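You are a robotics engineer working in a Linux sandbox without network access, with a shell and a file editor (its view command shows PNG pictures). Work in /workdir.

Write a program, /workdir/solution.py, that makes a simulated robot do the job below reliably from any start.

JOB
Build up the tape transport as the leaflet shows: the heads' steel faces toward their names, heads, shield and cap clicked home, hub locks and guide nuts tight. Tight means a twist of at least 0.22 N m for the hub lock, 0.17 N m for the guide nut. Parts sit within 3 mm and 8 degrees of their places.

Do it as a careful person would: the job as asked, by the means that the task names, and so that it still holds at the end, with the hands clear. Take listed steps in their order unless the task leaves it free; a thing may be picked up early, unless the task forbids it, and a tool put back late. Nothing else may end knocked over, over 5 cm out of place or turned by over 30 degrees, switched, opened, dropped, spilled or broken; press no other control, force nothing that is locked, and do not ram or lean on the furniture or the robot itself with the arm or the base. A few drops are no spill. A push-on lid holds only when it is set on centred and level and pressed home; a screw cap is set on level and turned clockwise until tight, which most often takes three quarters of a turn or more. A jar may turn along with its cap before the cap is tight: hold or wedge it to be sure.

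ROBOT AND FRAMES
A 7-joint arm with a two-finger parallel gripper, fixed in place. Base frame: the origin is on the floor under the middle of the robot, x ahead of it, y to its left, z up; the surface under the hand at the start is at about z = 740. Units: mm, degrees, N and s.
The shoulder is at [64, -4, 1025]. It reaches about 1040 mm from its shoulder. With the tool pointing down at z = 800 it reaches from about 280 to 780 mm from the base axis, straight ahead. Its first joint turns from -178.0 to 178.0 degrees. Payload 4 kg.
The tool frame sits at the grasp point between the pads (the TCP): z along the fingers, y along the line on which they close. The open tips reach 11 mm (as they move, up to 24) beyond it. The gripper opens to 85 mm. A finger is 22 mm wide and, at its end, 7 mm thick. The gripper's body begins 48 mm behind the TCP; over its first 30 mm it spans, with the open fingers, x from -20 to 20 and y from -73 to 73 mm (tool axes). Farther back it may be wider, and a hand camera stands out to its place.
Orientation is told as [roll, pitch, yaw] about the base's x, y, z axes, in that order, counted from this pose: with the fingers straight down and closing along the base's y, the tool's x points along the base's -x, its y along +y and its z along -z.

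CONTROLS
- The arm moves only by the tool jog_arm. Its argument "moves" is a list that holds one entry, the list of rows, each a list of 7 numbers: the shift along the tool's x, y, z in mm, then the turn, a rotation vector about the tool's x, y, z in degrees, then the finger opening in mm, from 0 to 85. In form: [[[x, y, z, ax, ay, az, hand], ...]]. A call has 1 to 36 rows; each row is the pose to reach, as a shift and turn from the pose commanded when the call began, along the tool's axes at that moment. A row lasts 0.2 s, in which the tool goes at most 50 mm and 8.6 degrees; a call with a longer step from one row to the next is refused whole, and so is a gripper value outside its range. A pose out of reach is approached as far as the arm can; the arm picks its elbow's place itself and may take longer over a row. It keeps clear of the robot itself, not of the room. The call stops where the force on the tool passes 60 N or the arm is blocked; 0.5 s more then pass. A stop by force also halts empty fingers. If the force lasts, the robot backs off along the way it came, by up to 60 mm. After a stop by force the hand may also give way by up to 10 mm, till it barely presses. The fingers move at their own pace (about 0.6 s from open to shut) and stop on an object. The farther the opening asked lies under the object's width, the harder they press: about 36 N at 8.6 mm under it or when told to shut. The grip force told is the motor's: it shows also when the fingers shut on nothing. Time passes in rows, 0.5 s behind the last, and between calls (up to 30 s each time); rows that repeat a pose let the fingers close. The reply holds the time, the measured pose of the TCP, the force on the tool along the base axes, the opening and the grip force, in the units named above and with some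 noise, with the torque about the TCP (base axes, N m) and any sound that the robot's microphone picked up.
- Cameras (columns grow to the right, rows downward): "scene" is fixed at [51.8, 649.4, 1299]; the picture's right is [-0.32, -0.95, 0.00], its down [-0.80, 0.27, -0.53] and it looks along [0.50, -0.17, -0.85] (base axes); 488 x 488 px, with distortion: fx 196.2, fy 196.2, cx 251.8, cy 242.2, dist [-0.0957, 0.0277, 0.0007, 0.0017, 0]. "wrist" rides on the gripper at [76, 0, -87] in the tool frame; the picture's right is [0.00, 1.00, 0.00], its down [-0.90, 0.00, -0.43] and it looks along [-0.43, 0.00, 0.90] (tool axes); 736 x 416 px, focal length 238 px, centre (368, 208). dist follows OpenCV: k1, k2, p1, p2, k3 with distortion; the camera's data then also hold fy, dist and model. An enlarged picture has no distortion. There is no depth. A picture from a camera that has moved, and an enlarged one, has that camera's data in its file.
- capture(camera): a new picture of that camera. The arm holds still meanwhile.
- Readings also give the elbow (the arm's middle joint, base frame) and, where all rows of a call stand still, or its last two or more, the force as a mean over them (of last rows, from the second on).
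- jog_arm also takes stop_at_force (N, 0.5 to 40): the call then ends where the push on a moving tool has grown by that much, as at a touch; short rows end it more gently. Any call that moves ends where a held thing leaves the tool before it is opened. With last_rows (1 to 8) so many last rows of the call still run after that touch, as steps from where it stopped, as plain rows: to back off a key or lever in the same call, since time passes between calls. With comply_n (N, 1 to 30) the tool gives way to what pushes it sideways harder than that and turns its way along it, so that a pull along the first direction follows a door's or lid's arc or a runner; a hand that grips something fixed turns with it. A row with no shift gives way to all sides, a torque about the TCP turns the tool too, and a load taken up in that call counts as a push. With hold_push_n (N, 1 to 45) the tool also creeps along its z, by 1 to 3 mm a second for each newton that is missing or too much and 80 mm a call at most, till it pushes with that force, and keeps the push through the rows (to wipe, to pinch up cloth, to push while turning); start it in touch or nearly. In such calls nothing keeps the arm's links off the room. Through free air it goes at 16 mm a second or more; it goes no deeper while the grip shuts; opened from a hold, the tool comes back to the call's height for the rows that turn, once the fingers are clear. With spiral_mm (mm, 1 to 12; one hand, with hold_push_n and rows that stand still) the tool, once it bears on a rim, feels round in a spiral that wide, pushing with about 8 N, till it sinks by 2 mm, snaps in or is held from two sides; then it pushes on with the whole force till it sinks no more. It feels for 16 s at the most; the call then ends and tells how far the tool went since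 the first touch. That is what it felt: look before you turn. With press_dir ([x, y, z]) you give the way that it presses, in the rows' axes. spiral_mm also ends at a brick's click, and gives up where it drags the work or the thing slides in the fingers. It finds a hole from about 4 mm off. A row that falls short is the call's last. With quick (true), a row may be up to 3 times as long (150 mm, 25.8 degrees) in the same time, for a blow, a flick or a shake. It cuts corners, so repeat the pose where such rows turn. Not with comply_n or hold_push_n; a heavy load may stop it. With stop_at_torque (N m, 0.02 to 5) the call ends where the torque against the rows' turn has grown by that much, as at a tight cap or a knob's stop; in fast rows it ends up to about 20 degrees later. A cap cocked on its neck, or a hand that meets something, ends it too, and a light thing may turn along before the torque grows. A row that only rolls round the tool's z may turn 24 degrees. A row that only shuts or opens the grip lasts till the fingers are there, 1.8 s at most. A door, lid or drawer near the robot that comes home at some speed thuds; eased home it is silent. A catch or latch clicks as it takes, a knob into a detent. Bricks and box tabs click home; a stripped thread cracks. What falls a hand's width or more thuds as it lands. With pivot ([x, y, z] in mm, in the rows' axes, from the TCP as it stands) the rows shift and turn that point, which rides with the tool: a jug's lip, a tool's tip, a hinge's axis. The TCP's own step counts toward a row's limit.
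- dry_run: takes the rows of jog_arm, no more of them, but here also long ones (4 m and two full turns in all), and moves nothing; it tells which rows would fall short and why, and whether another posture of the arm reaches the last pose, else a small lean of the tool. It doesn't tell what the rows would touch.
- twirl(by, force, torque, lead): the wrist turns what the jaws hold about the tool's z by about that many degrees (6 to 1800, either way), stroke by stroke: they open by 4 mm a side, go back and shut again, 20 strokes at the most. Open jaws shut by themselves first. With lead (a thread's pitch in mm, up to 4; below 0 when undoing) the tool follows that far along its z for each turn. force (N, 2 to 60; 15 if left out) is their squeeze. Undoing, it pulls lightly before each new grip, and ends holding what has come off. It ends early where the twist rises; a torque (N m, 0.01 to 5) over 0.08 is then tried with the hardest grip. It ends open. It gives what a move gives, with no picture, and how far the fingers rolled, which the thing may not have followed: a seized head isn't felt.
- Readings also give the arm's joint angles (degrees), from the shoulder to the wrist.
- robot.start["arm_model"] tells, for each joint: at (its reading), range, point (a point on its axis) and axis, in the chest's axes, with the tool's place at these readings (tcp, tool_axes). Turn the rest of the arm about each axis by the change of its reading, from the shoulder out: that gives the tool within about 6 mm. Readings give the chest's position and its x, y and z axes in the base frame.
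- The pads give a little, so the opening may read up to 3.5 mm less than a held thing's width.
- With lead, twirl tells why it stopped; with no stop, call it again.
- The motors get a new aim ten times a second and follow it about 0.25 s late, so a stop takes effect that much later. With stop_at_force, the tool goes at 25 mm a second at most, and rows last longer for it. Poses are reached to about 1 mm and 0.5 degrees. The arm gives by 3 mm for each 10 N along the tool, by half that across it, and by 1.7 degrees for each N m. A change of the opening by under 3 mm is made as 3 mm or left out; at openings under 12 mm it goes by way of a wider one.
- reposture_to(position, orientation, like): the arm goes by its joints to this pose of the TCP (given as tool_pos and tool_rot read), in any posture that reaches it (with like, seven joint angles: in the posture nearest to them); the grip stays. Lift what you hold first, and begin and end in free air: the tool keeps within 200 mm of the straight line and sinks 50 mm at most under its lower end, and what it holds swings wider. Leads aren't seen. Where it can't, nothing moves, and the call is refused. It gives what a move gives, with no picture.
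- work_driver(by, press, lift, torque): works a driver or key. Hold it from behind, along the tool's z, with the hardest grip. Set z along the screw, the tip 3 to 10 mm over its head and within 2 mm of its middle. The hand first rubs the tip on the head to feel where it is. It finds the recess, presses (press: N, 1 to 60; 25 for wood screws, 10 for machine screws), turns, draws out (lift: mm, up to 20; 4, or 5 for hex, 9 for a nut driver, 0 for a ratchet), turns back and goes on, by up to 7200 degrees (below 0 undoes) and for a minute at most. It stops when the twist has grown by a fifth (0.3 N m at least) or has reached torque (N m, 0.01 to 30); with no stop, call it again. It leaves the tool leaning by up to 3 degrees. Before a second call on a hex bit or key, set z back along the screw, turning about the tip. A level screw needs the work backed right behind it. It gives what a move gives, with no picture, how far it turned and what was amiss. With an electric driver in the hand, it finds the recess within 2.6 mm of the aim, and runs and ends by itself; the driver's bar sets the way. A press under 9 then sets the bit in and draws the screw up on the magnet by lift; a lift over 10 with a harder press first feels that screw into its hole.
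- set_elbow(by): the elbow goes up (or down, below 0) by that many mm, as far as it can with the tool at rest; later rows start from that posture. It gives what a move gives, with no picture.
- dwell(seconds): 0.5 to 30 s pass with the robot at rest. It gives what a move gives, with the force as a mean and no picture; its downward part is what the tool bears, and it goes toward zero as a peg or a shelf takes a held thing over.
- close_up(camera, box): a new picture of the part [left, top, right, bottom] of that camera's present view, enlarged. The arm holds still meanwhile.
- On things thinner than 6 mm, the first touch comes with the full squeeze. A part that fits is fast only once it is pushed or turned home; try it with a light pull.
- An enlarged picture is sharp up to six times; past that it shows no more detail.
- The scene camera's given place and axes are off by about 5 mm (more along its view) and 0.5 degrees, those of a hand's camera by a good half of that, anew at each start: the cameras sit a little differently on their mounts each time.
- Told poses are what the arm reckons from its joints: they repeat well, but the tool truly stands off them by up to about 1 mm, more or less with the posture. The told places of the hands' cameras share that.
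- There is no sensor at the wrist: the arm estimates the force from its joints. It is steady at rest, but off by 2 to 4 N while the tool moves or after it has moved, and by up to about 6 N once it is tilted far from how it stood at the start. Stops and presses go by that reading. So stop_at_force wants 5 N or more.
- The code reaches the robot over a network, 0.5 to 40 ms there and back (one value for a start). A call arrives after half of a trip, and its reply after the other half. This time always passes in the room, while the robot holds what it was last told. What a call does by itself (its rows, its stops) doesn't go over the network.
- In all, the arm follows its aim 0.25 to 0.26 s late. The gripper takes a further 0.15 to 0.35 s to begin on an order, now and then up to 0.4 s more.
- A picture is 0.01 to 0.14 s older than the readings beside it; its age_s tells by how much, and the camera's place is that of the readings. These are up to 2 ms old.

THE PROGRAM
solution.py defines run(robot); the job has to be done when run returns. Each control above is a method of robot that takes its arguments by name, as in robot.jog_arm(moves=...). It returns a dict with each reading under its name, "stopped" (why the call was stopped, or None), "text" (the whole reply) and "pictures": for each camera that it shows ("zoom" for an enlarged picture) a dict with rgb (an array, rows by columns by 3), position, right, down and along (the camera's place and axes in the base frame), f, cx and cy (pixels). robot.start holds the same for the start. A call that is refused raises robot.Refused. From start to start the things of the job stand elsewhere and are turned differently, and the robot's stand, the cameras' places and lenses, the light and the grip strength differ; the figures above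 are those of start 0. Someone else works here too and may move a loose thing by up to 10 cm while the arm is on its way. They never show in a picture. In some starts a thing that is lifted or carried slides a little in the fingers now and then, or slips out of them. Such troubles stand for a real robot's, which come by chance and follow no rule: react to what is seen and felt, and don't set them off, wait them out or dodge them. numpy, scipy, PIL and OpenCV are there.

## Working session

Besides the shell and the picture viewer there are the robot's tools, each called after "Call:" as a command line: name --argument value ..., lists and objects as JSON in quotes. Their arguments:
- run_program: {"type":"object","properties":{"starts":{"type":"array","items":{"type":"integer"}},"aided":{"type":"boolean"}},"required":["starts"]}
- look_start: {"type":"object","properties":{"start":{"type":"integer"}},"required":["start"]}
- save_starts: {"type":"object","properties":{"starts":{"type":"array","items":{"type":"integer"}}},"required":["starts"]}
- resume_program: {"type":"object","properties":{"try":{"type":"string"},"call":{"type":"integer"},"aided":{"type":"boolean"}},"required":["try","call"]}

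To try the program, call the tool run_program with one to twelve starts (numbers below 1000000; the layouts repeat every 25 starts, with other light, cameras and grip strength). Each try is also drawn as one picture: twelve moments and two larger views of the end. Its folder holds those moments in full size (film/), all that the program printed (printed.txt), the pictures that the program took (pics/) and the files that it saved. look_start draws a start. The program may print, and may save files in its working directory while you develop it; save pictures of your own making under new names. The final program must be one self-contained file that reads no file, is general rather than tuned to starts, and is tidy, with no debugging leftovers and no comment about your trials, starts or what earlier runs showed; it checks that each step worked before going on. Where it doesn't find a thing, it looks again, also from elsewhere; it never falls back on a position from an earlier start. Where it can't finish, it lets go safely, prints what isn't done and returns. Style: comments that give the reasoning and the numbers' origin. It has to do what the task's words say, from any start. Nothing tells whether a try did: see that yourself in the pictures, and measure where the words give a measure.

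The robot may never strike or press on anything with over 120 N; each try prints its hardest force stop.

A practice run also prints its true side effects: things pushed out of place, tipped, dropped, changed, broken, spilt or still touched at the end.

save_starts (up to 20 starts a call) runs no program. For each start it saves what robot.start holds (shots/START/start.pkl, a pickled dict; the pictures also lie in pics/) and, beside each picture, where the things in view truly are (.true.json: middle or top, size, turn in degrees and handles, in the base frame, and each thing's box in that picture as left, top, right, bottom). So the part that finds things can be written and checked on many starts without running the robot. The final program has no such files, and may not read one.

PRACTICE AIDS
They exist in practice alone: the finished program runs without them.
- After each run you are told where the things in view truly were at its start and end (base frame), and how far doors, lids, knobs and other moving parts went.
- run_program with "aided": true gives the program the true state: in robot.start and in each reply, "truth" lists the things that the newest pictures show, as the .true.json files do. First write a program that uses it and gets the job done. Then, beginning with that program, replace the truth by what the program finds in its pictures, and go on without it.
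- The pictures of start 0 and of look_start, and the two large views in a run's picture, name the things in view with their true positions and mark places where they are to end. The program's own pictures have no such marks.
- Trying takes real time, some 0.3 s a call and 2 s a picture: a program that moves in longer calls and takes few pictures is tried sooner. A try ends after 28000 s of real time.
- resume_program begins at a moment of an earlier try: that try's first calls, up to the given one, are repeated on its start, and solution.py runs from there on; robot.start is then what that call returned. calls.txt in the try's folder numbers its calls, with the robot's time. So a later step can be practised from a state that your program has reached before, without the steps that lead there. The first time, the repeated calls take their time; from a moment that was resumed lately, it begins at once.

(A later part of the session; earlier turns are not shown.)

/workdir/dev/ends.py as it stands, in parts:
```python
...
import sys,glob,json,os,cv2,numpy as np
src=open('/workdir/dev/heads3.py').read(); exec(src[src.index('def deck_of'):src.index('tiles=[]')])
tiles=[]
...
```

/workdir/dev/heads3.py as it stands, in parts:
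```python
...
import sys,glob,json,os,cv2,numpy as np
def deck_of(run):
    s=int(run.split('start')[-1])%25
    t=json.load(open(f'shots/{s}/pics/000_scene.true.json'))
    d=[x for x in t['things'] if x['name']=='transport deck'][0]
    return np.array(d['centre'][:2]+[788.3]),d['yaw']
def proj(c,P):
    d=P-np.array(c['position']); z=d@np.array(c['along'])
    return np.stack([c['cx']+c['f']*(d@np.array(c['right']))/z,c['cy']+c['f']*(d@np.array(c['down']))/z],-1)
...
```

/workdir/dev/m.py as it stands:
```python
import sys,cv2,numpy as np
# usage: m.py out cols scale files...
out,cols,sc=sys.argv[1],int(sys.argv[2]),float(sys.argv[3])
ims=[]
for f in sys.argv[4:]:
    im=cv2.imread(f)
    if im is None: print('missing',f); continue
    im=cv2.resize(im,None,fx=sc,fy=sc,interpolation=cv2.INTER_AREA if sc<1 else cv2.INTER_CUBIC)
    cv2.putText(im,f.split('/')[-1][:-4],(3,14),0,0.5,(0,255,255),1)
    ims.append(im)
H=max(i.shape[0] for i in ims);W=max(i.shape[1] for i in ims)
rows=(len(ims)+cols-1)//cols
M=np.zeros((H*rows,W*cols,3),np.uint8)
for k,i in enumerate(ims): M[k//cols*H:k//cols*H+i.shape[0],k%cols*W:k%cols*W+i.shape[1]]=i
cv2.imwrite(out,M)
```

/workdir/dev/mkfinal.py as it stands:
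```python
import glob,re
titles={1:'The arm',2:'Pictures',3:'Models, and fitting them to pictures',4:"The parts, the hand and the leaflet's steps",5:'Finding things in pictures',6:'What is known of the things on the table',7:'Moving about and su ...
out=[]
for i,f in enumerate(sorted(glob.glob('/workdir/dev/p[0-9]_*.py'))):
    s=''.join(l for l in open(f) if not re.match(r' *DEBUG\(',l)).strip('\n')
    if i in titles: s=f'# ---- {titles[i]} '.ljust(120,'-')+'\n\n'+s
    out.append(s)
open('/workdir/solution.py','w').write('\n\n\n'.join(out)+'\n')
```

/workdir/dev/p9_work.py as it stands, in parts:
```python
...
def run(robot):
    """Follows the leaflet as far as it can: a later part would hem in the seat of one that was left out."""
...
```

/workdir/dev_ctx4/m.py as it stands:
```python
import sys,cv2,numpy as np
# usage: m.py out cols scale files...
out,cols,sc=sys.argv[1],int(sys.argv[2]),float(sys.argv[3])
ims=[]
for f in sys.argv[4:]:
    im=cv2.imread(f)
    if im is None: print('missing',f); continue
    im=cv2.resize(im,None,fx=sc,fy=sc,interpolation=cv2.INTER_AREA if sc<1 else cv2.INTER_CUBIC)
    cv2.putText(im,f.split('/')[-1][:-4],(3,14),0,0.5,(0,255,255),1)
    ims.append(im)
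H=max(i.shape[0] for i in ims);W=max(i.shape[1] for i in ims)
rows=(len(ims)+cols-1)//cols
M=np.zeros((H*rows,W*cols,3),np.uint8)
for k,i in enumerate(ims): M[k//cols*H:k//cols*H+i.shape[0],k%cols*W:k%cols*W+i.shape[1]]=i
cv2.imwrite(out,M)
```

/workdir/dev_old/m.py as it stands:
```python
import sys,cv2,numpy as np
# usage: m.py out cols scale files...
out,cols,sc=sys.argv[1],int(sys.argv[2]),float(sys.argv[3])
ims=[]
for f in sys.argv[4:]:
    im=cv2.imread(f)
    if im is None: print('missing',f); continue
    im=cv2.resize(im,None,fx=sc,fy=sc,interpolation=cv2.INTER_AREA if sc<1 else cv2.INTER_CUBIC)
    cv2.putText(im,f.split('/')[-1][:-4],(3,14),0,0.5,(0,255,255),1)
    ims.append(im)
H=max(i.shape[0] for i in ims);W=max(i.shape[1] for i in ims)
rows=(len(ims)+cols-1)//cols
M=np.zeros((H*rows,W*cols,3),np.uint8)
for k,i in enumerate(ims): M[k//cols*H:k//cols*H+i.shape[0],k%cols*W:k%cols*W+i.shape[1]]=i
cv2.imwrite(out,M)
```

View /workdir/view/a.png

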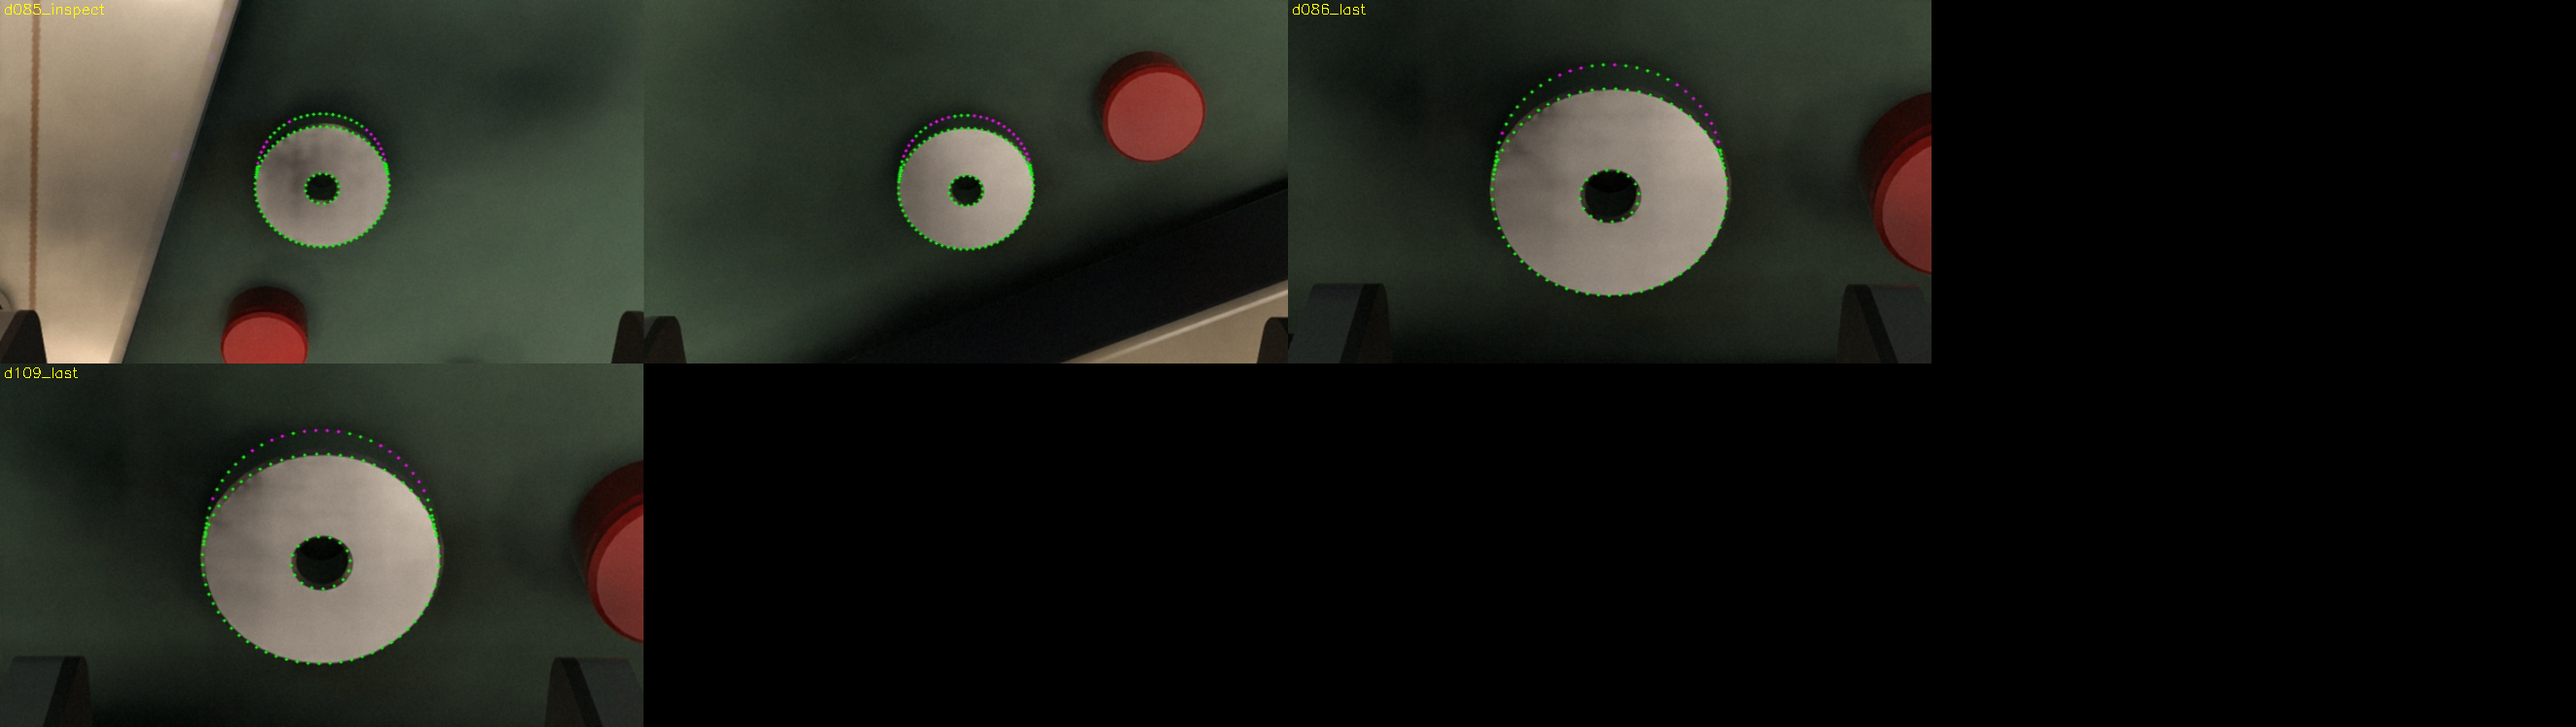

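```bash
cd /workdir && R=runs/066_start144; sed -n 459,472p $R/calls.txt; ls $R/pics | grep png | awk -F_ '$1>=440 && $1<=490' | tr '\n' ' '; grep -h " down " runs/06[36]_*/log.txt | awk '{gsub(/[\[\]]/," "); print $4}' | sort -n | head -20 | tr '\n' ' '; grep -c " down " runs/06[36]_*/log.txt
```

```text
459 1179.6 s close_up
460 1184.9 s jog_arm
461 1184.9 s close_up
462 1190.0 s jog_arm
463 1190.0 s close_up
464 1193.7 s jog_arm
465 1193.7 s close_up
466 1195.2 s jog_arm
467 1197.5 s jog_arm
468 1198.4 s jog_arm
469 1199.5 s jog_arm
470 1201.9 s jog_arm
471 1201.9 s close_up
472 1206.9 s jog_arm
449_zoom.png 451_zoom.png 453_zoom.png 457_zoom.png 460_zoom.png 466_zoom.png 467_zoom.png 478_zoom.png 482_zoom.png 484_zoom.png 486_zoom.png 488_zoom.png -2.6 -2.41 -1.08 -1.01 -0.98 -0.94 -0.91 -0.85 -0.83 -0.82 -0.81 -0.81 -0.72 -0.72 -0.7 -0.69 -0.69 -0.69 -0.69 -0.68 runs/063_start125/log.txt:29
runs/063_start126/log.txt:26
runs/063_start127/log.txt:28
runs/063_start128/log.txt:27
runs/063_start129/log.txt:28
runs/063_start130/log.txt:30
runs/063_start131/log.txt:29
runs/063_start147/log.txt:30
runs/063_start148/log.txt:24
runs/063_start149/log.txt:25
runs/066_start144/log.txt:30
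runs/066_start173/log.txt:26
```

```bash
cd /workdir && R=runs/065_start144; F=$(ls $R/pics/*.png | awk -F/ '{split($4,a,"_"); if (a[1]+0>=440 && a[1]+0<=640) print}'); echo $F | wc -w; python3 dev/m.py view/a.png 9 0.27 $F
```

```text
62
```

View /workdir/view/a.png

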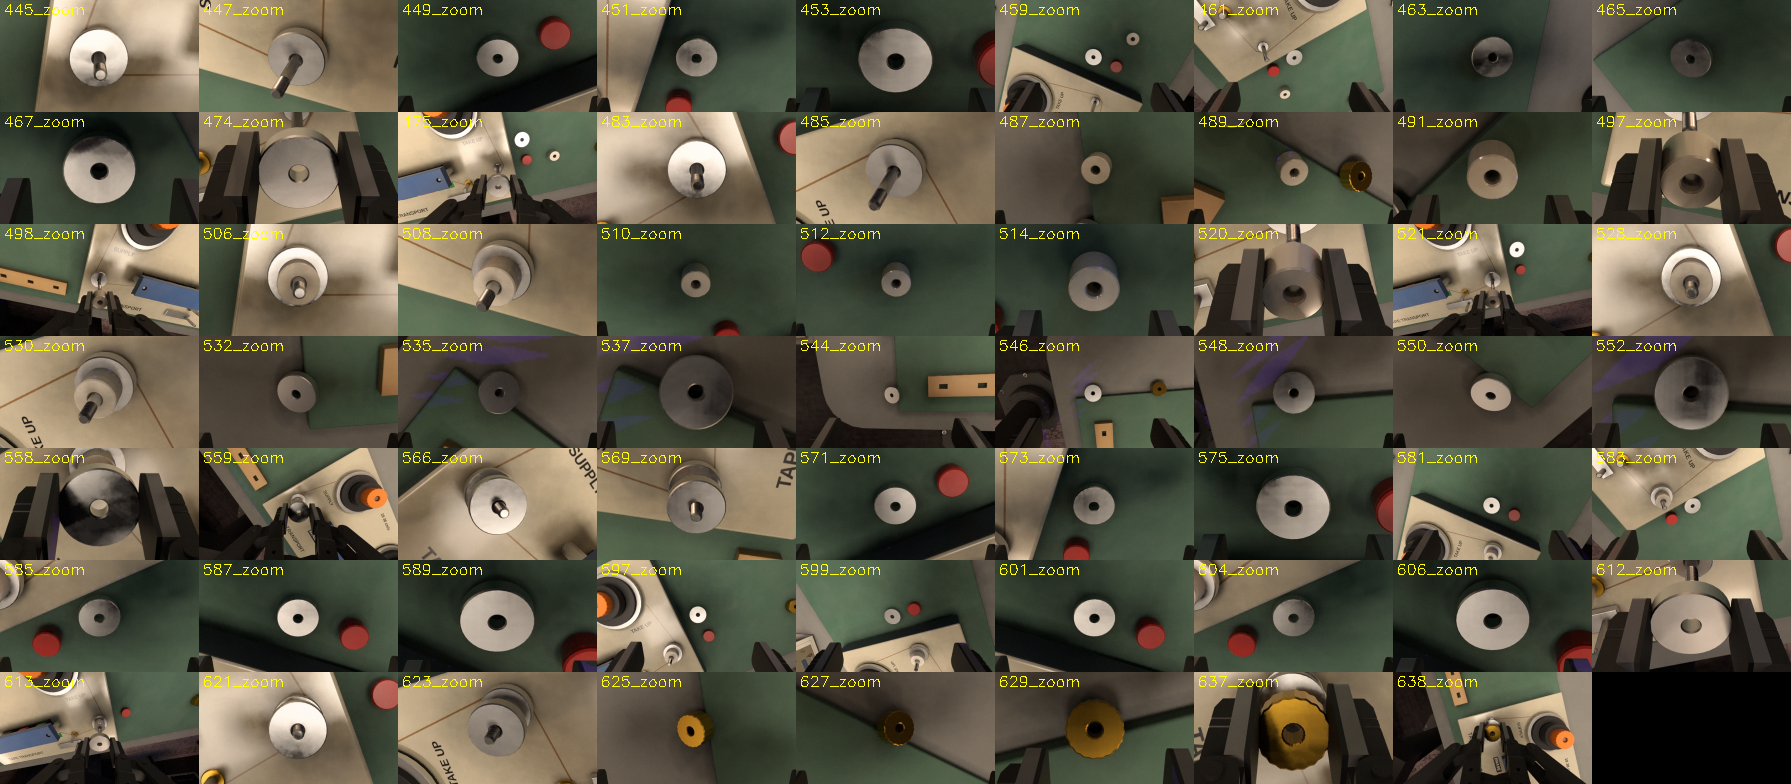

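```bash
cd /workdir && python3 dev/mkfinal.py; cmp solution.py dev/bak/solution_ctx13b.py && echo "final restored"; grep -n "DEBUG\|pickle\|open(" solution.py
```

```text
final restored
```

Call:
run_program --starts '[151,152,153,154,156,160,163,166,169,171]'

```text
start 151: the program ran to its end; ended at 1952 s after 690 calls; force stops 0; side effects: none; picture: runs/067_start151/film.png
truly, at the start (base frame, mm): transport deck middle [490.0, 40.0, 794.0], turned -90.0 degrees; reel table middle [585.0, 295.0, 758.0], turned -90.0 degrees; hub adaptor middle [555.0, 491.0, 761.0], turned -99.0 degrees; guide flange middle [497.0, 275.0, 752.0], turned -90.0 degrees; guide flange middle [459.0, 370.0, 752.0], turned 44.0 degrees; guide sleeve middle [439.0, 310.0, 756.0], turned -90.0 degrees; reel table middle [585.0, -215.0, 758.0], turned -90.0 degrees; hub adaptor middle [585.0, -332.0, 763.0], turned -90.0 degrees; guide flange middle [450.0, -182.0, 752.0], turned 138.0 degrees; guide flange middle [423.0, -451.0, 744.0], turned -46.0 degrees; guide sleeve middle [573.0, -421.0, 750.0], turned -175.0 degrees; pinch roller middle [439.0, -240.0, 756.0], turned -20.0 degrees; hub lock middle [346.0, 479.0, 756.0], turned 153.0 degrees; guide nut middle [458.0, 479.0, 754.0], turned -93.0 degrees; hub lock middle [506.0, -246.0, 756.0], turned 88.0 degrees; guide nut middle [657.0, -329.0, 750.0], turned -76.0 degrees
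truly, at the end (base frame, mm): transport deck middle [490.0, 40.0, 794.0], turned -90.0 degrees; reel table middle [556.0, 140.0, 801.0], turned -105.0 degrees; hub adaptor middle [556.0, 140.0, 812.0], turned -147.0 degrees; guide flange middle [440.0, 188.0, 796.0], turned -90.0 degrees; guide flange middle [441.0, 188.0, 820.0], turned 28.0 degrees; reel table middle [557.0, -60.0, 801.0], turned -75.0 degrees; hub adaptor middle [557.0, -60.0, 812.0], turned -60.0 degrees; guide flange middle [441.0, -108.0, 796.0], turned -178.0 degrees; guide flange middle [441.0, -108.0, 820.0], turned -14.0 degrees; pinch roller middle [397.0, -42.0, 801.0], turned -5.0 degrees; hub lock middle [556.0, -60.0, 835.0], turned 73.0 degrees; guide nut middle [440.0, 188.0, 830.0], turned -128.0 degrees; hub lock middle [556.0, 140.0, 835.0], turned 112.0 degrees; guide nut middle [440.0, -108.0, 830.0], turned -51.0 degrees; black erase head middle [460.0, 91.0, 804.0], turned -90.0 degrees; red record head middle [460.0, 49.0, 803.0], turned -90.0 degrees
Setback: the guide flange has moved
Setback: the guide flange is not where it was
All parts are fitted.

start 152: the program ran to its end; ended at 1942 s after 679 calls; force stops 0; side effects: none; picture: runs/067_start152/film.png
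truly, at the start (base frame, mm): transport deck middle [435.0, 342.0, 791.0], turned 45.0 degrees; reel table middle [311.0, 587.0, 758.0], turned -45.0 degrees; hub adaptor middle [248.0, 670.0, 763.0], turned -33.0 degrees; guide flange middle [264.0, 480.0, 752.0], turned -126.0 degrees; guide flange middle [129.0, 580.0, 752.0], turned 144.0 degrees; guide sleeve middle [208.0, 588.0, 756.0], turned 171.0 degrees; reel table middle [670.0, 307.0, 758.0], turned 36.0 degrees; hub adaptor middle [754.0, 144.0, 763.0], turned -45.0 degrees; guide flange middle [589.0, 223.0, 752.0], turned 126.0 degrees; guide flange middle [880.0, 136.0, 744.0], turned 154.0 degrees; guide sleeve middle [840.0, 205.0, 748.0], turned -118.0 degrees; pinch roller middle [648.0, 37.0, 756.0], turned 144.0 degrees; hub lock middle [39.0, 550.0, 756.0], turned -28.0 degrees; guide nut middle [172.0, 622.0, 754.0], turned -158.0 degrees; hub lock middle [787.0, 25.0, 748.0], turned -57.0 degrees; guide nut middle [775.0, 219.0, 751.0], turned 47.0 degrees
truly, at the end (base frame, mm): transport deck middle [436.0, 343.0, 791.0], turned 45.0 degrees; reel table middle [319.0, 319.0, 800.0], turned -60.0 degrees; hub adaptor middle [319.0, 320.0, 811.0], turned -123.0 degrees; guide flange middle [577.0, 411.0, 790.0], turned -142.0 degrees; guide flange middle [366.0, 203.0, 820.0], turned 83.0 degrees; guide sleeve middle [367.0, 204.0, 808.0], turned 125.0 degrees; reel table middle [461.0, 460.0, 796.0], turned 51.0 degrees; hub adaptor middle [462.0, 460.0, 807.0], turned -15.0 degrees; guide flange middle [367.0, 203.0, 796.0], turned 125.0 degrees; guide flange middle [577.0, 412.0, 814.0], turned 152.0 degrees; pinch roller middle [561.0, 333.0, 796.0], turned 144.0 degrees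; hub lock middle [319.0, 320.0, 834.0], turned -3.0 degrees; guide nut middle [577.0, 412.0, 824.0], turned 157.0 degrees; hub lock middle [462.0, 461.0, 830.0], turned -33.0 degrees; guide nut middle [367.0, 204.0, 830.0], turned 99.0 degrees; head shield middle [451.0, 315.0, 825.0], turned -135.0 degrees
All parts are fitted.

start 153: the program ran to its end; ended at 1940 s after 673 calls; force stops 0; side effects: none; picture: runs/067_start153/film.png
truly, at the start (base frame, mm): transport deck middle [424.0, 410.0, 794.0], turned -45.0 degrees; reel table middle [327.0, 670.0, 758.0], turned 44.0 degrees; hub adaptor middle [220.0, 802.0, 763.0], turned 73.0 degrees; guide flange middle [233.0, 532.0, 752.0], turned -96.0 degrees; guide flange middle [213.0, 631.0, 752.0], turned -45.0 degrees; guide sleeve middle [197.0, 565.0, 756.0], turned -45.0 degrees; reel table middle [672.0, 297.0, 758.0], turned -45.0 degrees; hub adaptor middle [743.0, 190.0, 763.0], turned 62.0 degrees; guide flange middle [593.0, 218.0, 752.0], turned -166.0 degrees; guide flange middle [848.0, 228.0, 748.0], turned 59.0 degrees; guide sleeve middle [617.0, 142.0, 756.0], turned 90.0 degrees; pinch roller middle [665.0, 108.0, 756.0], turned -118.0 degrees; hub lock middle [261.0, 726.0, 756.0], turned 34.0 degrees; guide nut middle [41.0, 643.0, 754.0], turned 28.0 degrees; hub lock middle [774.0, 52.0, 748.0], turned 5.0 degrees; guide nut middle [834.0, 149.0, 746.0], turned 105.0 degrees
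truly, at the end (base frame, mm): transport deck middle [424.0, 410.0, 794.0], turned -45.0 degrees; reel table middle [400.0, 528.0, 801.0], turned 29.0 degrees; hub adaptor middle [400.0, 528.0, 812.0], turned 14.0 degrees; guide flange middle [284.0, 480.0, 796.0], turned -157.0 degrees; guide flange middle [284.0, 480.0, 820.0], turned -60.0 degrees; guide sleeve middle [284.0, 480.0, 808.0], turned -60.0 degrees; reel table middle [542.0, 386.0, 801.0], turned -30.0 degrees; hub adaptor middle [542.0, 386.0, 812.0], turned 92.0 degrees; guide flange middle [494.0, 270.0, 796.0], turned -152.0 degrees; guide flange middle [493.0, 271.0, 820.0], turned 134.0 degrees; pinch roller middle [416.0, 285.0, 801.0], turned -85.0 degrees; hub lock middle [542.0, 386.0, 835.0], turned -14.0 degrees; guide nut middle [284.0, 480.0, 830.0], turned 52.0 degrees; hub lock middle [400.0, 528.0, 835.0], turned 51.0 degrees; guide nut middle [493.0, 270.0, 830.0], turned 147.0 degrees; green play head middle [425.0, 366.0, 803.0], turned -46.0 degrees
Setback: the hub lock has moved
Setback: the hub lock is not where it was
All parts are fitted.

start 154: the program ran to its end; ended at 2124 s after 731 calls; force stops 0; side effects: none; picture: runs/067_start154/film.png
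truly, at the start (base frame, mm): transport deck middle [495.0, 340.0, 794.0], turned -45.0 degrees; reel table middle [382.0, 587.0, 758.0], turned -45.0 degrees; hub adaptor middle [274.0, 687.0, 763.0], turned 154.0 degrees; guide flange middle [318.0, 491.0, 752.0], turned 140.0 degrees; guide flange middle [252.0, 472.0, 752.0], turned -161.0 degrees; guide sleeve middle [184.0, 576.0, 756.0], turned 21.0 degrees; reel table middle [742.0, 226.0, 758.0], turned -45.0 degrees; hub adaptor middle [922.0, 160.0, 760.0], turned -9.0 degrees; guide flange middle [596.0, -8.0, 749.0], turned -128.0 degrees; guide flange middle [819.0, -14.0, 744.0], turned 146.0 degrees; guide sleeve middle [728.0, -2.0, 756.0], turned -30.0 degrees; pinch roller middle [817.0, 104.0, 756.0], turned -118.0 degrees; hub lock middle [157.0, 631.0, 755.0], turned 20.0 degrees; guide nut middle [284.0, 566.0, 754.0], turned -63.0 degrees; hub lock middle [673.0, 113.0, 756.0], turned 8.0 degrees; guide nut middle [768.0, 81.0, 754.0], turned -125.0 degrees
truly, at the end (base frame, mm): transport deck middle [495.0, 340.0, 794.0], turned -45.0 degrees; reel table middle [471.0, 457.0, 801.0], turned -141.0 degrees; hub adaptor middle [471.0, 457.0, 812.0], turned 41.0 degrees; reel table middle [613.0, 316.0, 801.0], turned -30.0 degrees; hub adaptor middle [612.0, 316.0, 812.0], turned -39.0 degrees; guide flange middle [565.0, 200.0, 796.0], turned -50.0 degrees; guide flange middle [565.0, 200.0, 820.0], turned -168.0 degrees; guide sleeve middle [565.0, 200.0, 808.0], turned 46.0 degrees; pinch roller middle [487.0, 215.0, 801.0], turned -42.0 degrees; hub lock middle [471.0, 457.0, 835.0], turned -82.0 degrees; guide nut middle [355.0, 409.0, 830.0], turned -94.0 degrees; hub lock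 middle [613.0, 316.0, 835.0], turned 10.0 degrees; guide nut middle [565.0, 200.0, 830.0], turned -175.0 degrees; head shield middle [467.0, 325.0, 828.0], turned -45.0 degrees; roller cap middle [487.0, 215.0, 816.0], turned 160.0 degrees; green bench mat middle [492.0, 336.0, 749.0], turned -45.0 degrees
Setback: the play head is not on its seat
All parts are fitted.

start 156: the program ran to its end; ended at 2144 s after 751 calls; force stops 0; side effects: none; picture: runs/067_start156/film.png
truly, at the start (base frame, mm): transport deck middle [495.0, 269.0, 794.0], turned -45.0 degrees; reel table middle [382.0, 516.0, 758.0], turned -45.0 degrees; hub adaptor middle [300.0, 630.0, 763.0], turned 83.0 degrees; guide flange middle [334.0, 440.0, 752.0], turned -45.0 degrees; guide flange middle [284.0, 489.0, 752.0], turned -45.0 degrees; guide sleeve middle [268.0, 424.0, 756.0], turned -45.0 degrees; reel table middle [742.0, 156.0, 758.0], turned -45.0 degrees; hub adaptor middle [889.0, 42.0, 763.0], turned -42.0 degrees; guide flange middle [520.0, -3.0, 749.0], turned -52.0 degrees; guide flange middle [864.0, 181.0, 744.0], turned -180.0 degrees; pinch roller middle [749.0, 22.0, 756.0], turned 37.0 degrees; hub lock middle [203.0, 545.0, 756.0], turned 132.0 degrees; guide nut middle [161.0, 567.0, 752.0], turned 49.0 degrees; hub lock middle [798.0, -133.0, 748.0], turned 20.0 degrees; guide nut middle [703.0, 65.0, 754.0], turned -142.0 degrees; black erase head middle [103.0, 557.0, 750.0], turned 22.0 degrees
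truly, at the end (base frame, mm): transport deck middle [495.0, 269.0, 794.0], turned -45.0 degrees; reel table middle [471.0, 387.0, 801.0], turned -60.0 degrees; hub adaptor middle [471.0, 387.0, 812.0], turned 52.0 degrees; guide flange middle [356.0, 338.0, 796.0], turned -60.0 degrees; guide flange middle [356.0, 339.0, 820.0], turned -60.0 degrees; reel table middle [613.0, 245.0, 801.0], turned -30.0 degrees; hub adaptor middle [613.0, 245.0, 812.0], turned 31.0 degrees; guide flange middle [565.0, 129.0, 796.0], turned -67.0 degrees; guide flange middle [564.0, 129.0, 820.0], turned 120.0 degrees; pinch roller middle [487.0, 145.0, 801.0], turned 47.0 degrees; hub lock middle [471.0, 386.0, 835.0], turned 133.0 degrees; guide nut middle [355.0, 338.0, 830.0], turned 9.0 degrees; hub lock middle [613.0, 245.0, 835.0], turned 53.0 degrees; guide nut middle [565.0, 129.0, 830.0], turned -144.0 degrees; head shield middle [467.0, 255.0, 828.0], turned -45.0 degrees; roller cap middle [487.0, 145.0, 816.0], turned -128.0 degrees
Setback: the hub lock is not on its seat
Setback: the guide sleeve has moved
Setback: the guide sleeve is not where it was
All parts are fitted.

start 160: the program ran to its end; ended at 1823 s after 635 calls; force stops 0; side effects: none; picture: runs/067_start160/film.png
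truly, at the start (base frame, mm): transport deck middle [389.0, 375.0, 794.0], turned -45.0 degrees; reel table middle [276.0, 622.0, 758.0], turned -45.0 degrees; hub adaptor middle [193.0, 705.0, 763.0], turned -45.0 degrees; guide flange middle [183.0, 489.0, 752.0], turned 52.0 degrees; guide flange middle [218.0, 570.0, 752.0], turned -41.0 degrees; guide sleeve middle [25.0, 605.0, 756.0], turned -154.0 degrees; reel table middle [690.0, 315.0, 756.0], turned 54.0 degrees; hub adaptor middle [774.0, 215.0, 762.0], turned 14.0 degrees; guide flange middle [563.0, 180.0, 752.0], turned 155.0 degrees; guide flange middle [668.0, -20.0, 744.0], turned -144.0 degrees; guide sleeve middle [549.0, 114.0, 756.0], turned -24.0 degrees; pinch roller middle [821.0, 117.0, 748.0], turned 19.0 degrees; hub lock middle [93.0, 653.0, 756.0], turned -125.0 degrees; guide nut middle [141.0, 561.0, 754.0], turned 49.0 degrees; hub lock middle [629.0, 239.0, 756.0], turned 52.0 degrees; guide nut middle [625.0, 140.0, 754.0], turned -66.0 degrees
truly, at the end (base frame, mm): transport deck middle [389.0, 375.0, 794.0], turned -45.0 degrees; reel table middle [365.0, 493.0, 801.0], turned -60.0 degrees; hub adaptor middle [365.0, 493.0, 812.0], turned -60.0 degrees; guide flange middle [249.0, 445.0, 820.0], turned -57.0 degrees; reel table middle [507.0, 351.0, 801.0], turned 69.0 degrees; hub adaptor middle [507.0, 351.0, 812.0], turned 77.0 degrees; guide flange middle [459.0, 235.0, 796.0], turned 169.0 degrees; guide flange middle [459.0, 235.0, 820.0], turned -114.0 degrees; guide sleeve middle [458.0, 235.0, 808.0], turned -9.0 degrees; pinch roller middle [380.0, 250.0, 801.0], turned 94.0 degrees; hub lock middle [365.0, 492.0, 835.0], turned -95.0 degrees; guide nut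 middle [249.0, 444.0, 830.0], turned 9.0 degrees; hub lock middle [506.0, 351.0, 835.0], turned 63.0 degrees; guide nut middle [458.0, 235.0, 830.0], turned -71.0 degrees; head shield middle [361.0, 361.0, 828.0], turned 135.0 degrees; roller cap middle [381.0, 250.0, 816.0], turned 32.0 degrees
Setback: the hub lock has moved
Setback: the hub lock is not where it was
All parts are fitted.

start 163: the program ran to its end; ended at 1862 s after 637 calls; force stops 0; side effects: none; picture: runs/067_start163/film.png
truly, at the start (base frame, mm): transport deck middle [520.0, 366.0, 794.0], turned -42.0 degrees; reel table middle [382.0, 587.0, 758.0], turned -45.0 degrees; hub adaptor middle [307.0, 688.0, 763.0], turned -102.0 degrees; guide flange middle [307.0, 467.0, 752.0], turned -150.0 degrees; guide flange middle [272.0, 579.0, 752.0], turned -71.0 degrees; guide sleeve middle [133.0, 598.0, 756.0], turned 152.0 degrees; reel table middle [794.0, 265.0, 758.0], turned 43.0 degrees; hub adaptor middle [825.0, 144.0, 763.0], turned -45.0 degrees; guide flange middle [657.0, 127.0, 752.0], turned -174.0 degrees; guide flange middle [914.0, 63.0, 744.0], turned 56.0 degrees; guide sleeve middle [891.0, 178.0, 752.0], turned 137.0 degrees; pinch roller middle [761.0, -24.0, 755.0], turned -178.0 degrees; hub lock middle [113.0, 553.0, 756.0], turned -57.0 degrees; guide nut middle [199.0, 647.0, 754.0], turned -165.0 degrees; hub lock middle [736.0, 178.0, 756.0], turned -15.0 degrees; guide nut middle [822.0, -40.0, 746.0], turned -16.0 degrees
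truly, at the end (base frame, mm): transport deck middle [521.0, 367.0, 794.0], turned -42.0 degrees; reel table middle [490.0, 482.0, 801.0], turned -57.0 degrees; hub adaptor middle [491.0, 482.0, 812.0], turned -128.0 degrees; guide flange middle [378.0, 429.0, 796.0], turned 153.0 degrees; guide flange middle [377.0, 428.0, 820.0], turned -95.0 degrees; guide sleeve middle [378.0, 429.0, 808.0], turned 121.0 degrees; reel table middle [640.0, 349.0, 801.0], turned 17.0 degrees; hub adaptor middle [639.0, 349.0, 812.0], turned -27.0 degrees; guide flange middle [597.0, 231.0, 796.0], turned -171.0 degrees; guide flange middle [598.0, 230.0, 820.0], turned -1.0 degrees; pinch roller middle [518.0, 242.0, 801.0], turned -107.0 degrees; hub lock middle [491.0, 483.0, 835.0], turned -115.0 degrees; guide nut middle [377.0, 429.0, 830.0], turned 146.0 degrees; hub lock middle [639.0, 349.0, 835.0], turned -16.0 degrees; guide nut middle [597.0, 230.0, 830.0], turned -31.0 degrees; black erase head middle [462.0, 378.0, 804.0], turned -42.0 degrees
Setback: the pinch roller slipped out
All parts are fitted.

start 166: the program ran to its end; ended at 1879 s after 663 calls; force stops 0; side effects: none; picture: runs/067_start166/film.png
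truly, at the start (base frame, mm): transport deck middle [424.0, 339.0, 794.0], turned -45.0 degrees; reel table middle [311.0, 587.0, 758.0], turned -45.0 degrees; hub adaptor middle [230.0, 688.0, 763.0], turned -69.0 degrees; guide flange middle [231.0, 490.0, 752.0], turned -140.0 degrees; guide flange middle [213.0, 560.0, 752.0], turned -45.0 degrees; guide sleeve middle [82.0, 587.0, 756.0], turned -169.0 degrees; reel table middle [672.0, 226.0, 758.0], turned -45.0 degrees; hub adaptor middle [853.0, 189.0, 755.0], turned -22.0 degrees; guide flange middle [732.0, 315.0, 744.0], turned 130.0 degrees; guide flange middle [748.0, 47.0, 752.0], turned 33.0 degrees; guide sleeve middle [790.0, 57.0, 750.0], turned -143.0 degrees; pinch roller middle [625.0, 103.0, 756.0], turned -74.0 degrees; hub lock middle [114.0, 645.0, 756.0], turned 109.0 degrees; guide nut middle [141.0, 519.0, 754.0], turned -176.0 degrees; hub lock middle [677.0, 68.0, 756.0], turned -24.0 degrees; guide nut middle [723.0, -63.0, 746.0], turned -74.0 degrees
truly, at the end (base frame, mm): transport deck middle [425.0, 340.0, 794.0], turned -45.0 degrees; reel table middle [401.0, 457.0, 801.0], turned -45.0 degrees; hub adaptor middle [401.0, 457.0, 812.0], turned -84.0 degrees; guide flange middle [284.0, 409.0, 796.0], turned -155.0 degrees; guide flange middle [284.0, 409.0, 820.0], turned -60.0 degrees; guide sleeve middle [285.0, 409.0, 808.0], turned 161.0 degrees; reel table middle [542.0, 315.0, 801.0], turned -30.0 degrees; hub adaptor middle [542.0, 315.0, 812.0], turned -52.0 degrees; guide flange middle [494.0, 200.0, 796.0], turned 177.0 degrees; guide flange middle [494.0, 200.0, 820.0], turned 62.0 degrees; pinch roller middle [416.0, 215.0, 801.0], turned -60.0 degrees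; hub lock middle [400.0, 457.0, 835.0], turned 58.0 degrees; guide nut middle [285.0, 409.0, 830.0], turned 173.0 degrees; hub lock middle [542.0, 316.0, 835.0], turned -21.0 degrees; guide nut middle [494.0, 200.0, 830.0], turned -59.0 degrees; black erase head middle [366.0, 354.0, 803.0], turned -45.0 degrees
All parts are fitted.

start 169: the program ran to its end; ended at 1876 s after 671 calls; force stops 0; side effects: none; picture: runs/067_start169/film.png
truly, at the start (base frame, mm): transport deck middle [460.0, 375.0, 794.0], turned -45.0 degrees; reel table middle [346.0, 622.0, 758.0], turned -45.0 degrees; hub adaptor middle [294.0, 707.0, 763.0], turned 44.0 degrees; guide flange middle [298.0, 546.0, 752.0], turned -45.0 degrees; guide flange middle [54.0, 599.0, 750.0], turned 34.0 degrees; guide sleeve middle [109.0, 631.0, 756.0], turned -5.0 degrees; reel table middle [707.0, 262.0, 758.0], turned -45.0 degrees; hub adaptor middle [878.0, 207.0, 760.0], turned -99.0 degrees; guide flange middle [598.0, 215.0, 752.0], turned 43.0 degrees; guide flange middle [791.0, 140.0, 752.0], turned 30.0 degrees; guide sleeve middle [604.0, 137.0, 756.0], turned -100.0 degrees; pinch roller middle [749.0, 37.0, 755.0], turned -102.0 degrees; hub lock middle [194.0, 654.0, 756.0], turned -45.0 degrees; guide nut middle [135.0, 684.0, 751.0], turned -136.0 degrees; hub lock middle [688.0, 124.0, 756.0], turned -131.0 degrees; guide nut middle [674.0, 55.0, 754.0], turned 156.0 degrees
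truly, at the end (base frame, mm): transport deck middle [460.0, 375.0, 794.0], turned -45.0 degrees; reel table middle [436.0, 493.0, 801.0], turned -45.0 degrees; hub adaptor middle [436.0, 493.0, 812.0], turned 44.0 degrees; guide flange middle [320.0, 445.0, 820.0], turned -19.0 degrees; reel table middle [577.0, 351.0, 801.0], turned -30.0 degrees; hub adaptor middle [577.0, 351.0, 812.0], turned -38.0 degrees; guide flange middle [529.0, 235.0, 820.0], turned 87.0 degrees; guide flange middle [530.0, 235.0, 796.0], turned 45.0 degrees; guide sleeve middle [529.0, 235.0, 808.0], turned -84.0 degrees; pinch roller middle [451.0, 251.0, 801.0], turned 34.0 degrees; hub lock middle [436.0, 492.0, 835.0], turned -79.0 degrees; guide nut middle [320.0, 444.0, 830.0], turned -165.0 degrees; hub lock middle [577.0, 351.0, 835.0], turned -135.0 degrees; guide nut middle [529.0, 235.0, 830.0], turned 166.0 degrees; head shield middle [431.0, 361.0, 828.0], turned -45.0 degrees; roller cap middle [451.0, 251.0, 816.0], turned 30.0 degrees
Setback: the fingers met something
Setback: the fingers met something
All parts are fitted.

start 171: the program ran to its end; ended at 1879 s after 657 calls; force stops 0; side effects: none; picture: runs/067_start171/film.png
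truly, at the start (base frame, mm): transport deck middle [460.0, 304.0, 794.0], turned -45.0 degrees; reel table middle [346.0, 552.0, 758.0], turned -45.0 degrees; hub adaptor middle [254.0, 680.0, 763.0], turned 91.0 degrees; guide flange middle [315.0, 466.0, 752.0], turned -63.0 degrees; guide flange middle [249.0, 525.0, 752.0], turned -45.0 degrees; guide sleeve middle [225.0, 471.0, 756.0], turned -16.0 degrees; reel table middle [707.0, 191.0, 758.0], turned -45.0 degrees; hub adaptor middle [661.0, 62.0, 763.0], turned 60.0 degrees; guide flange middle [631.0, 143.0, 752.0], turned -45.0 degrees; guide flange middle [741.0, 27.0, 752.0], turned -95.0 degrees; guide sleeve middle [860.0, 179.0, 748.0], turned 99.0 degrees; pinch roller middle [870.0, 9.0, 748.0], turned -98.0 degrees; hub lock middle [88.0, 513.0, 756.0], turned 176.0 degrees; guide nut middle [165.0, 496.0, 754.0], turned 64.0 degrees; hub lock middle [719.0, -36.0, 756.0], turned -2.0 degrees; guide nut middle [771.0, -68.0, 746.0], turned 75.0 degrees
truly, at the end (base frame, mm): transport deck middle [460.0, 304.0, 794.0], turned -45.0 degrees; reel table middle [436.0, 422.0, 801.0], turned -60.0 degrees; hub adaptor middle [436.0, 422.0, 812.0], turned 62.0 degrees; guide flange middle [320.0, 374.0, 820.0], turned -60.0 degrees; reel table middle [577.0, 280.0, 801.0], turned -30.0 degrees; hub adaptor middle [577.0, 281.0, 812.0], turned 89.0 degrees; guide flange middle [530.0, 164.0, 796.0], turned -45.0 degrees; guide flange middle [530.0, 165.0, 820.0], turned -80.0 degrees; guide sleeve middle [529.0, 164.0, 808.0], turned 26.0 degrees; pinch roller middle [451.0, 180.0, 801.0], turned -8.0 degrees; hub lock middle [436.0, 422.0, 835.0], turned 58.0 degrees; guide nut middle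 [320.0, 374.0, 830.0], turned 44.0 degrees; hub lock middle [577.0, 280.0, 835.0], turned 7.0 degrees; guide nut middle [529.0, 164.0, 830.0], turned 70.0 degrees; head shield middle [432.0, 290.0, 828.0], turned 135.0 degrees; roller cap middle [451.0, 180.0, 816.0], turned 30.0 degrees
Setback: the hub lock did not lie right between the fingers
Setback: the hub lock is not where it was
All parts are fitted.
```

```bash
cd /workdir && python3 - <<'E'
import re
s=open('dev/heads3.py').read()
# true deck places of this batch, from the run's report
D={151:(490,40,-90),152:(435,342,45),153:(424,410,-45),154:(495,340,-45),156:(495,269,-45),160:(389,375,-45),163:(520,366,-42),166:(424,339,-45),169:(460,375,-45),171:(460,304,-45)}
a,b=s.index('def deck_of'),s.index('def proj')
s=s[:a]+f"def deck_of(run):\n    x,y,yaw={D}[int(run.split('start')[-1])]\n    return np.array([x,y,788.3]),yaw\n"+s[b:]
open('dev/heads4.py','w').write(s.replace('<35','<60'))
open('dev/ends4.py','w').write(open('dev/ends.py').read().replace('heads3.py','heads4.py').replace('<30','<60'))
E
python3 dev/heads4.py view/a.png runs/067_*; python3 dev/ends4.py view/b.png runs/067_*
```

```text
(no output)
```

View /workdir/view/a.png

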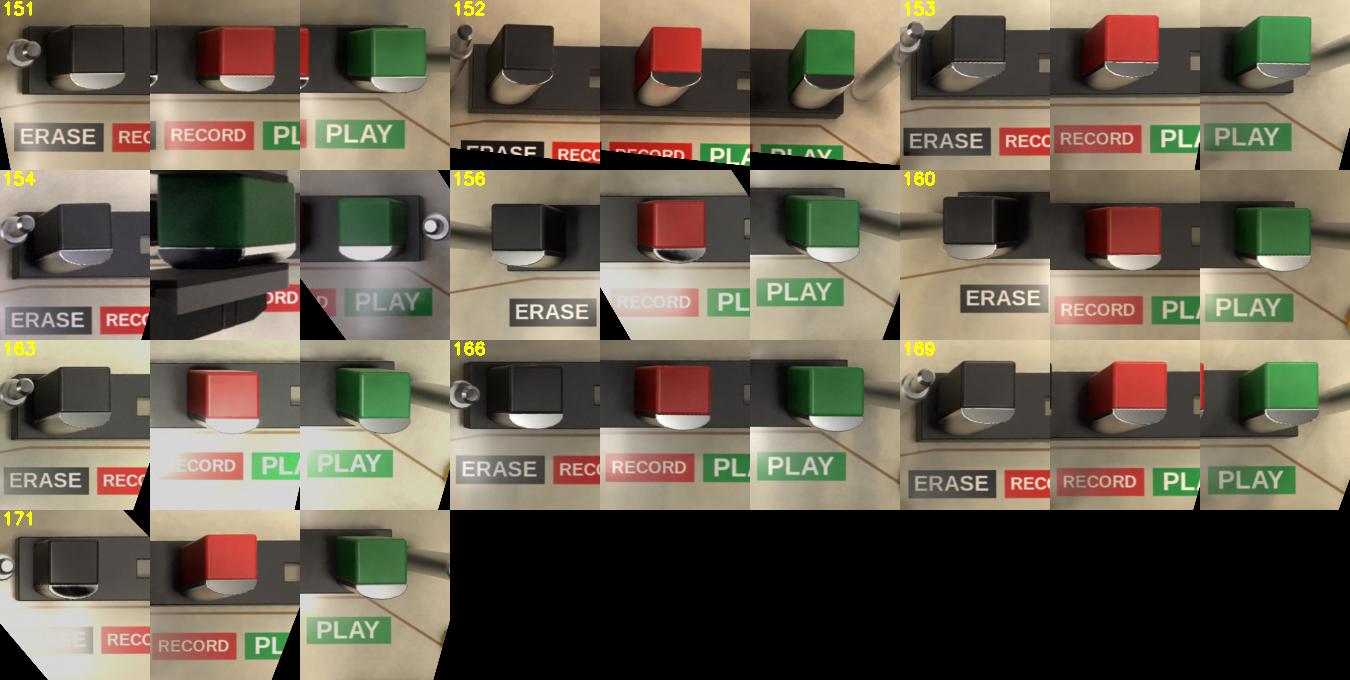

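View /workdir/view/b.png

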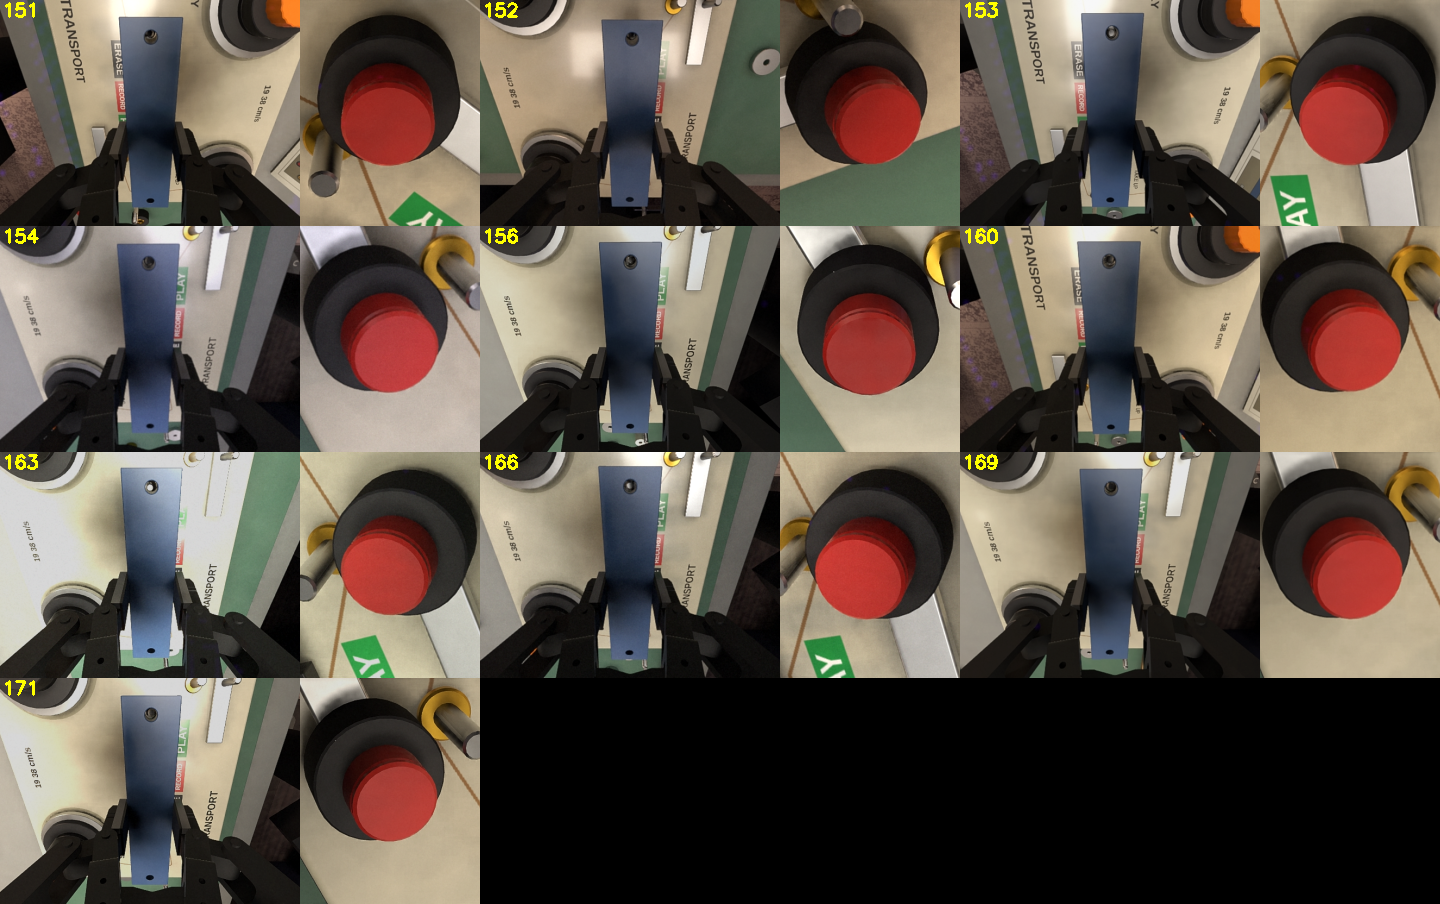

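```bash
cd /workdir && R=runs/067_start154; F=$(ls $R/pics/*.png | awk -F/ '{split($4,a,"_"); if (a[1]+0>=330 && a[1]+0<=480) print}'); echo $F | wc -w; python3 dev/m.py view/a.png 8 0.3 $F; cmp solution.py dev/bak/solution_ctx13b.py && cmp solution.py $R/solution.py && echo final
```

```text
35
final
```

View /workdir/view/a.png

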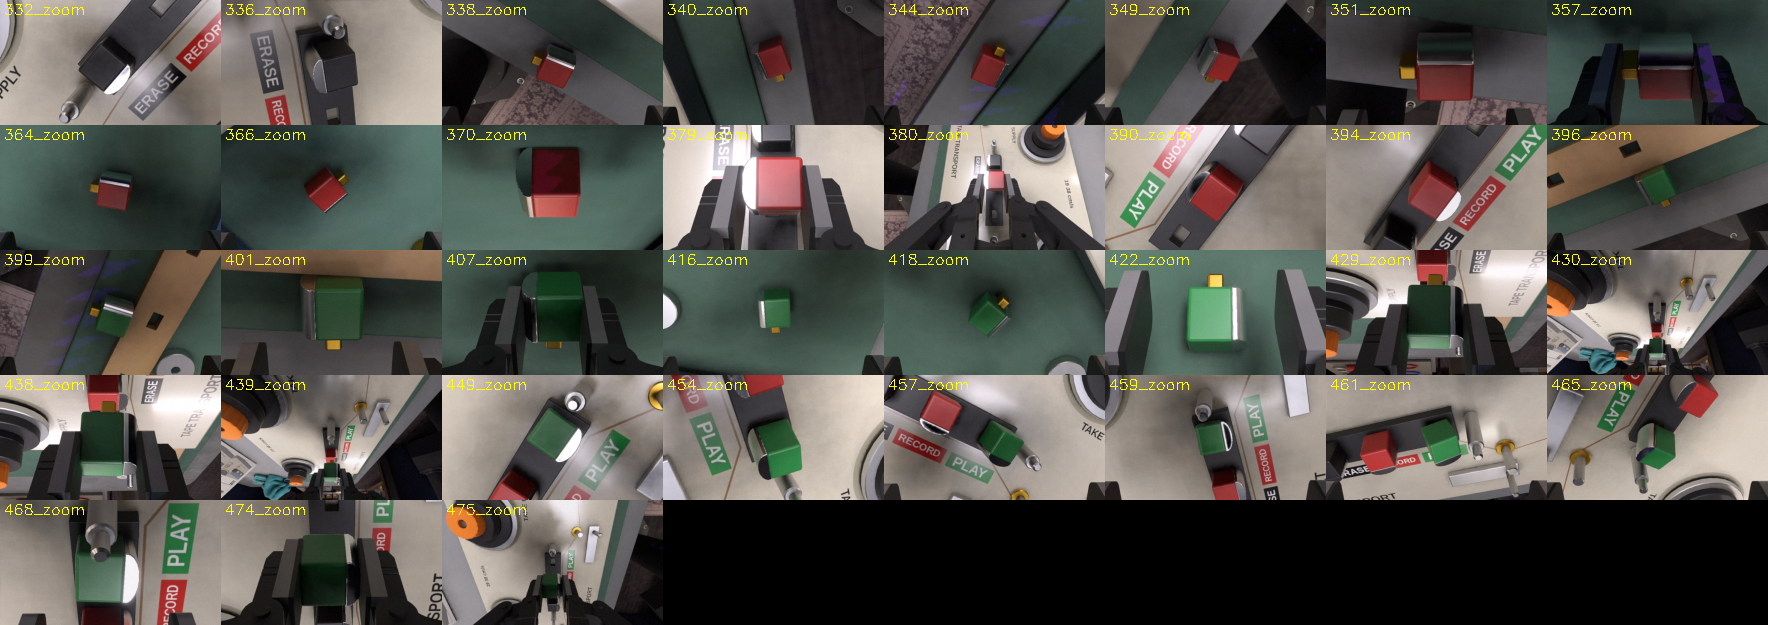

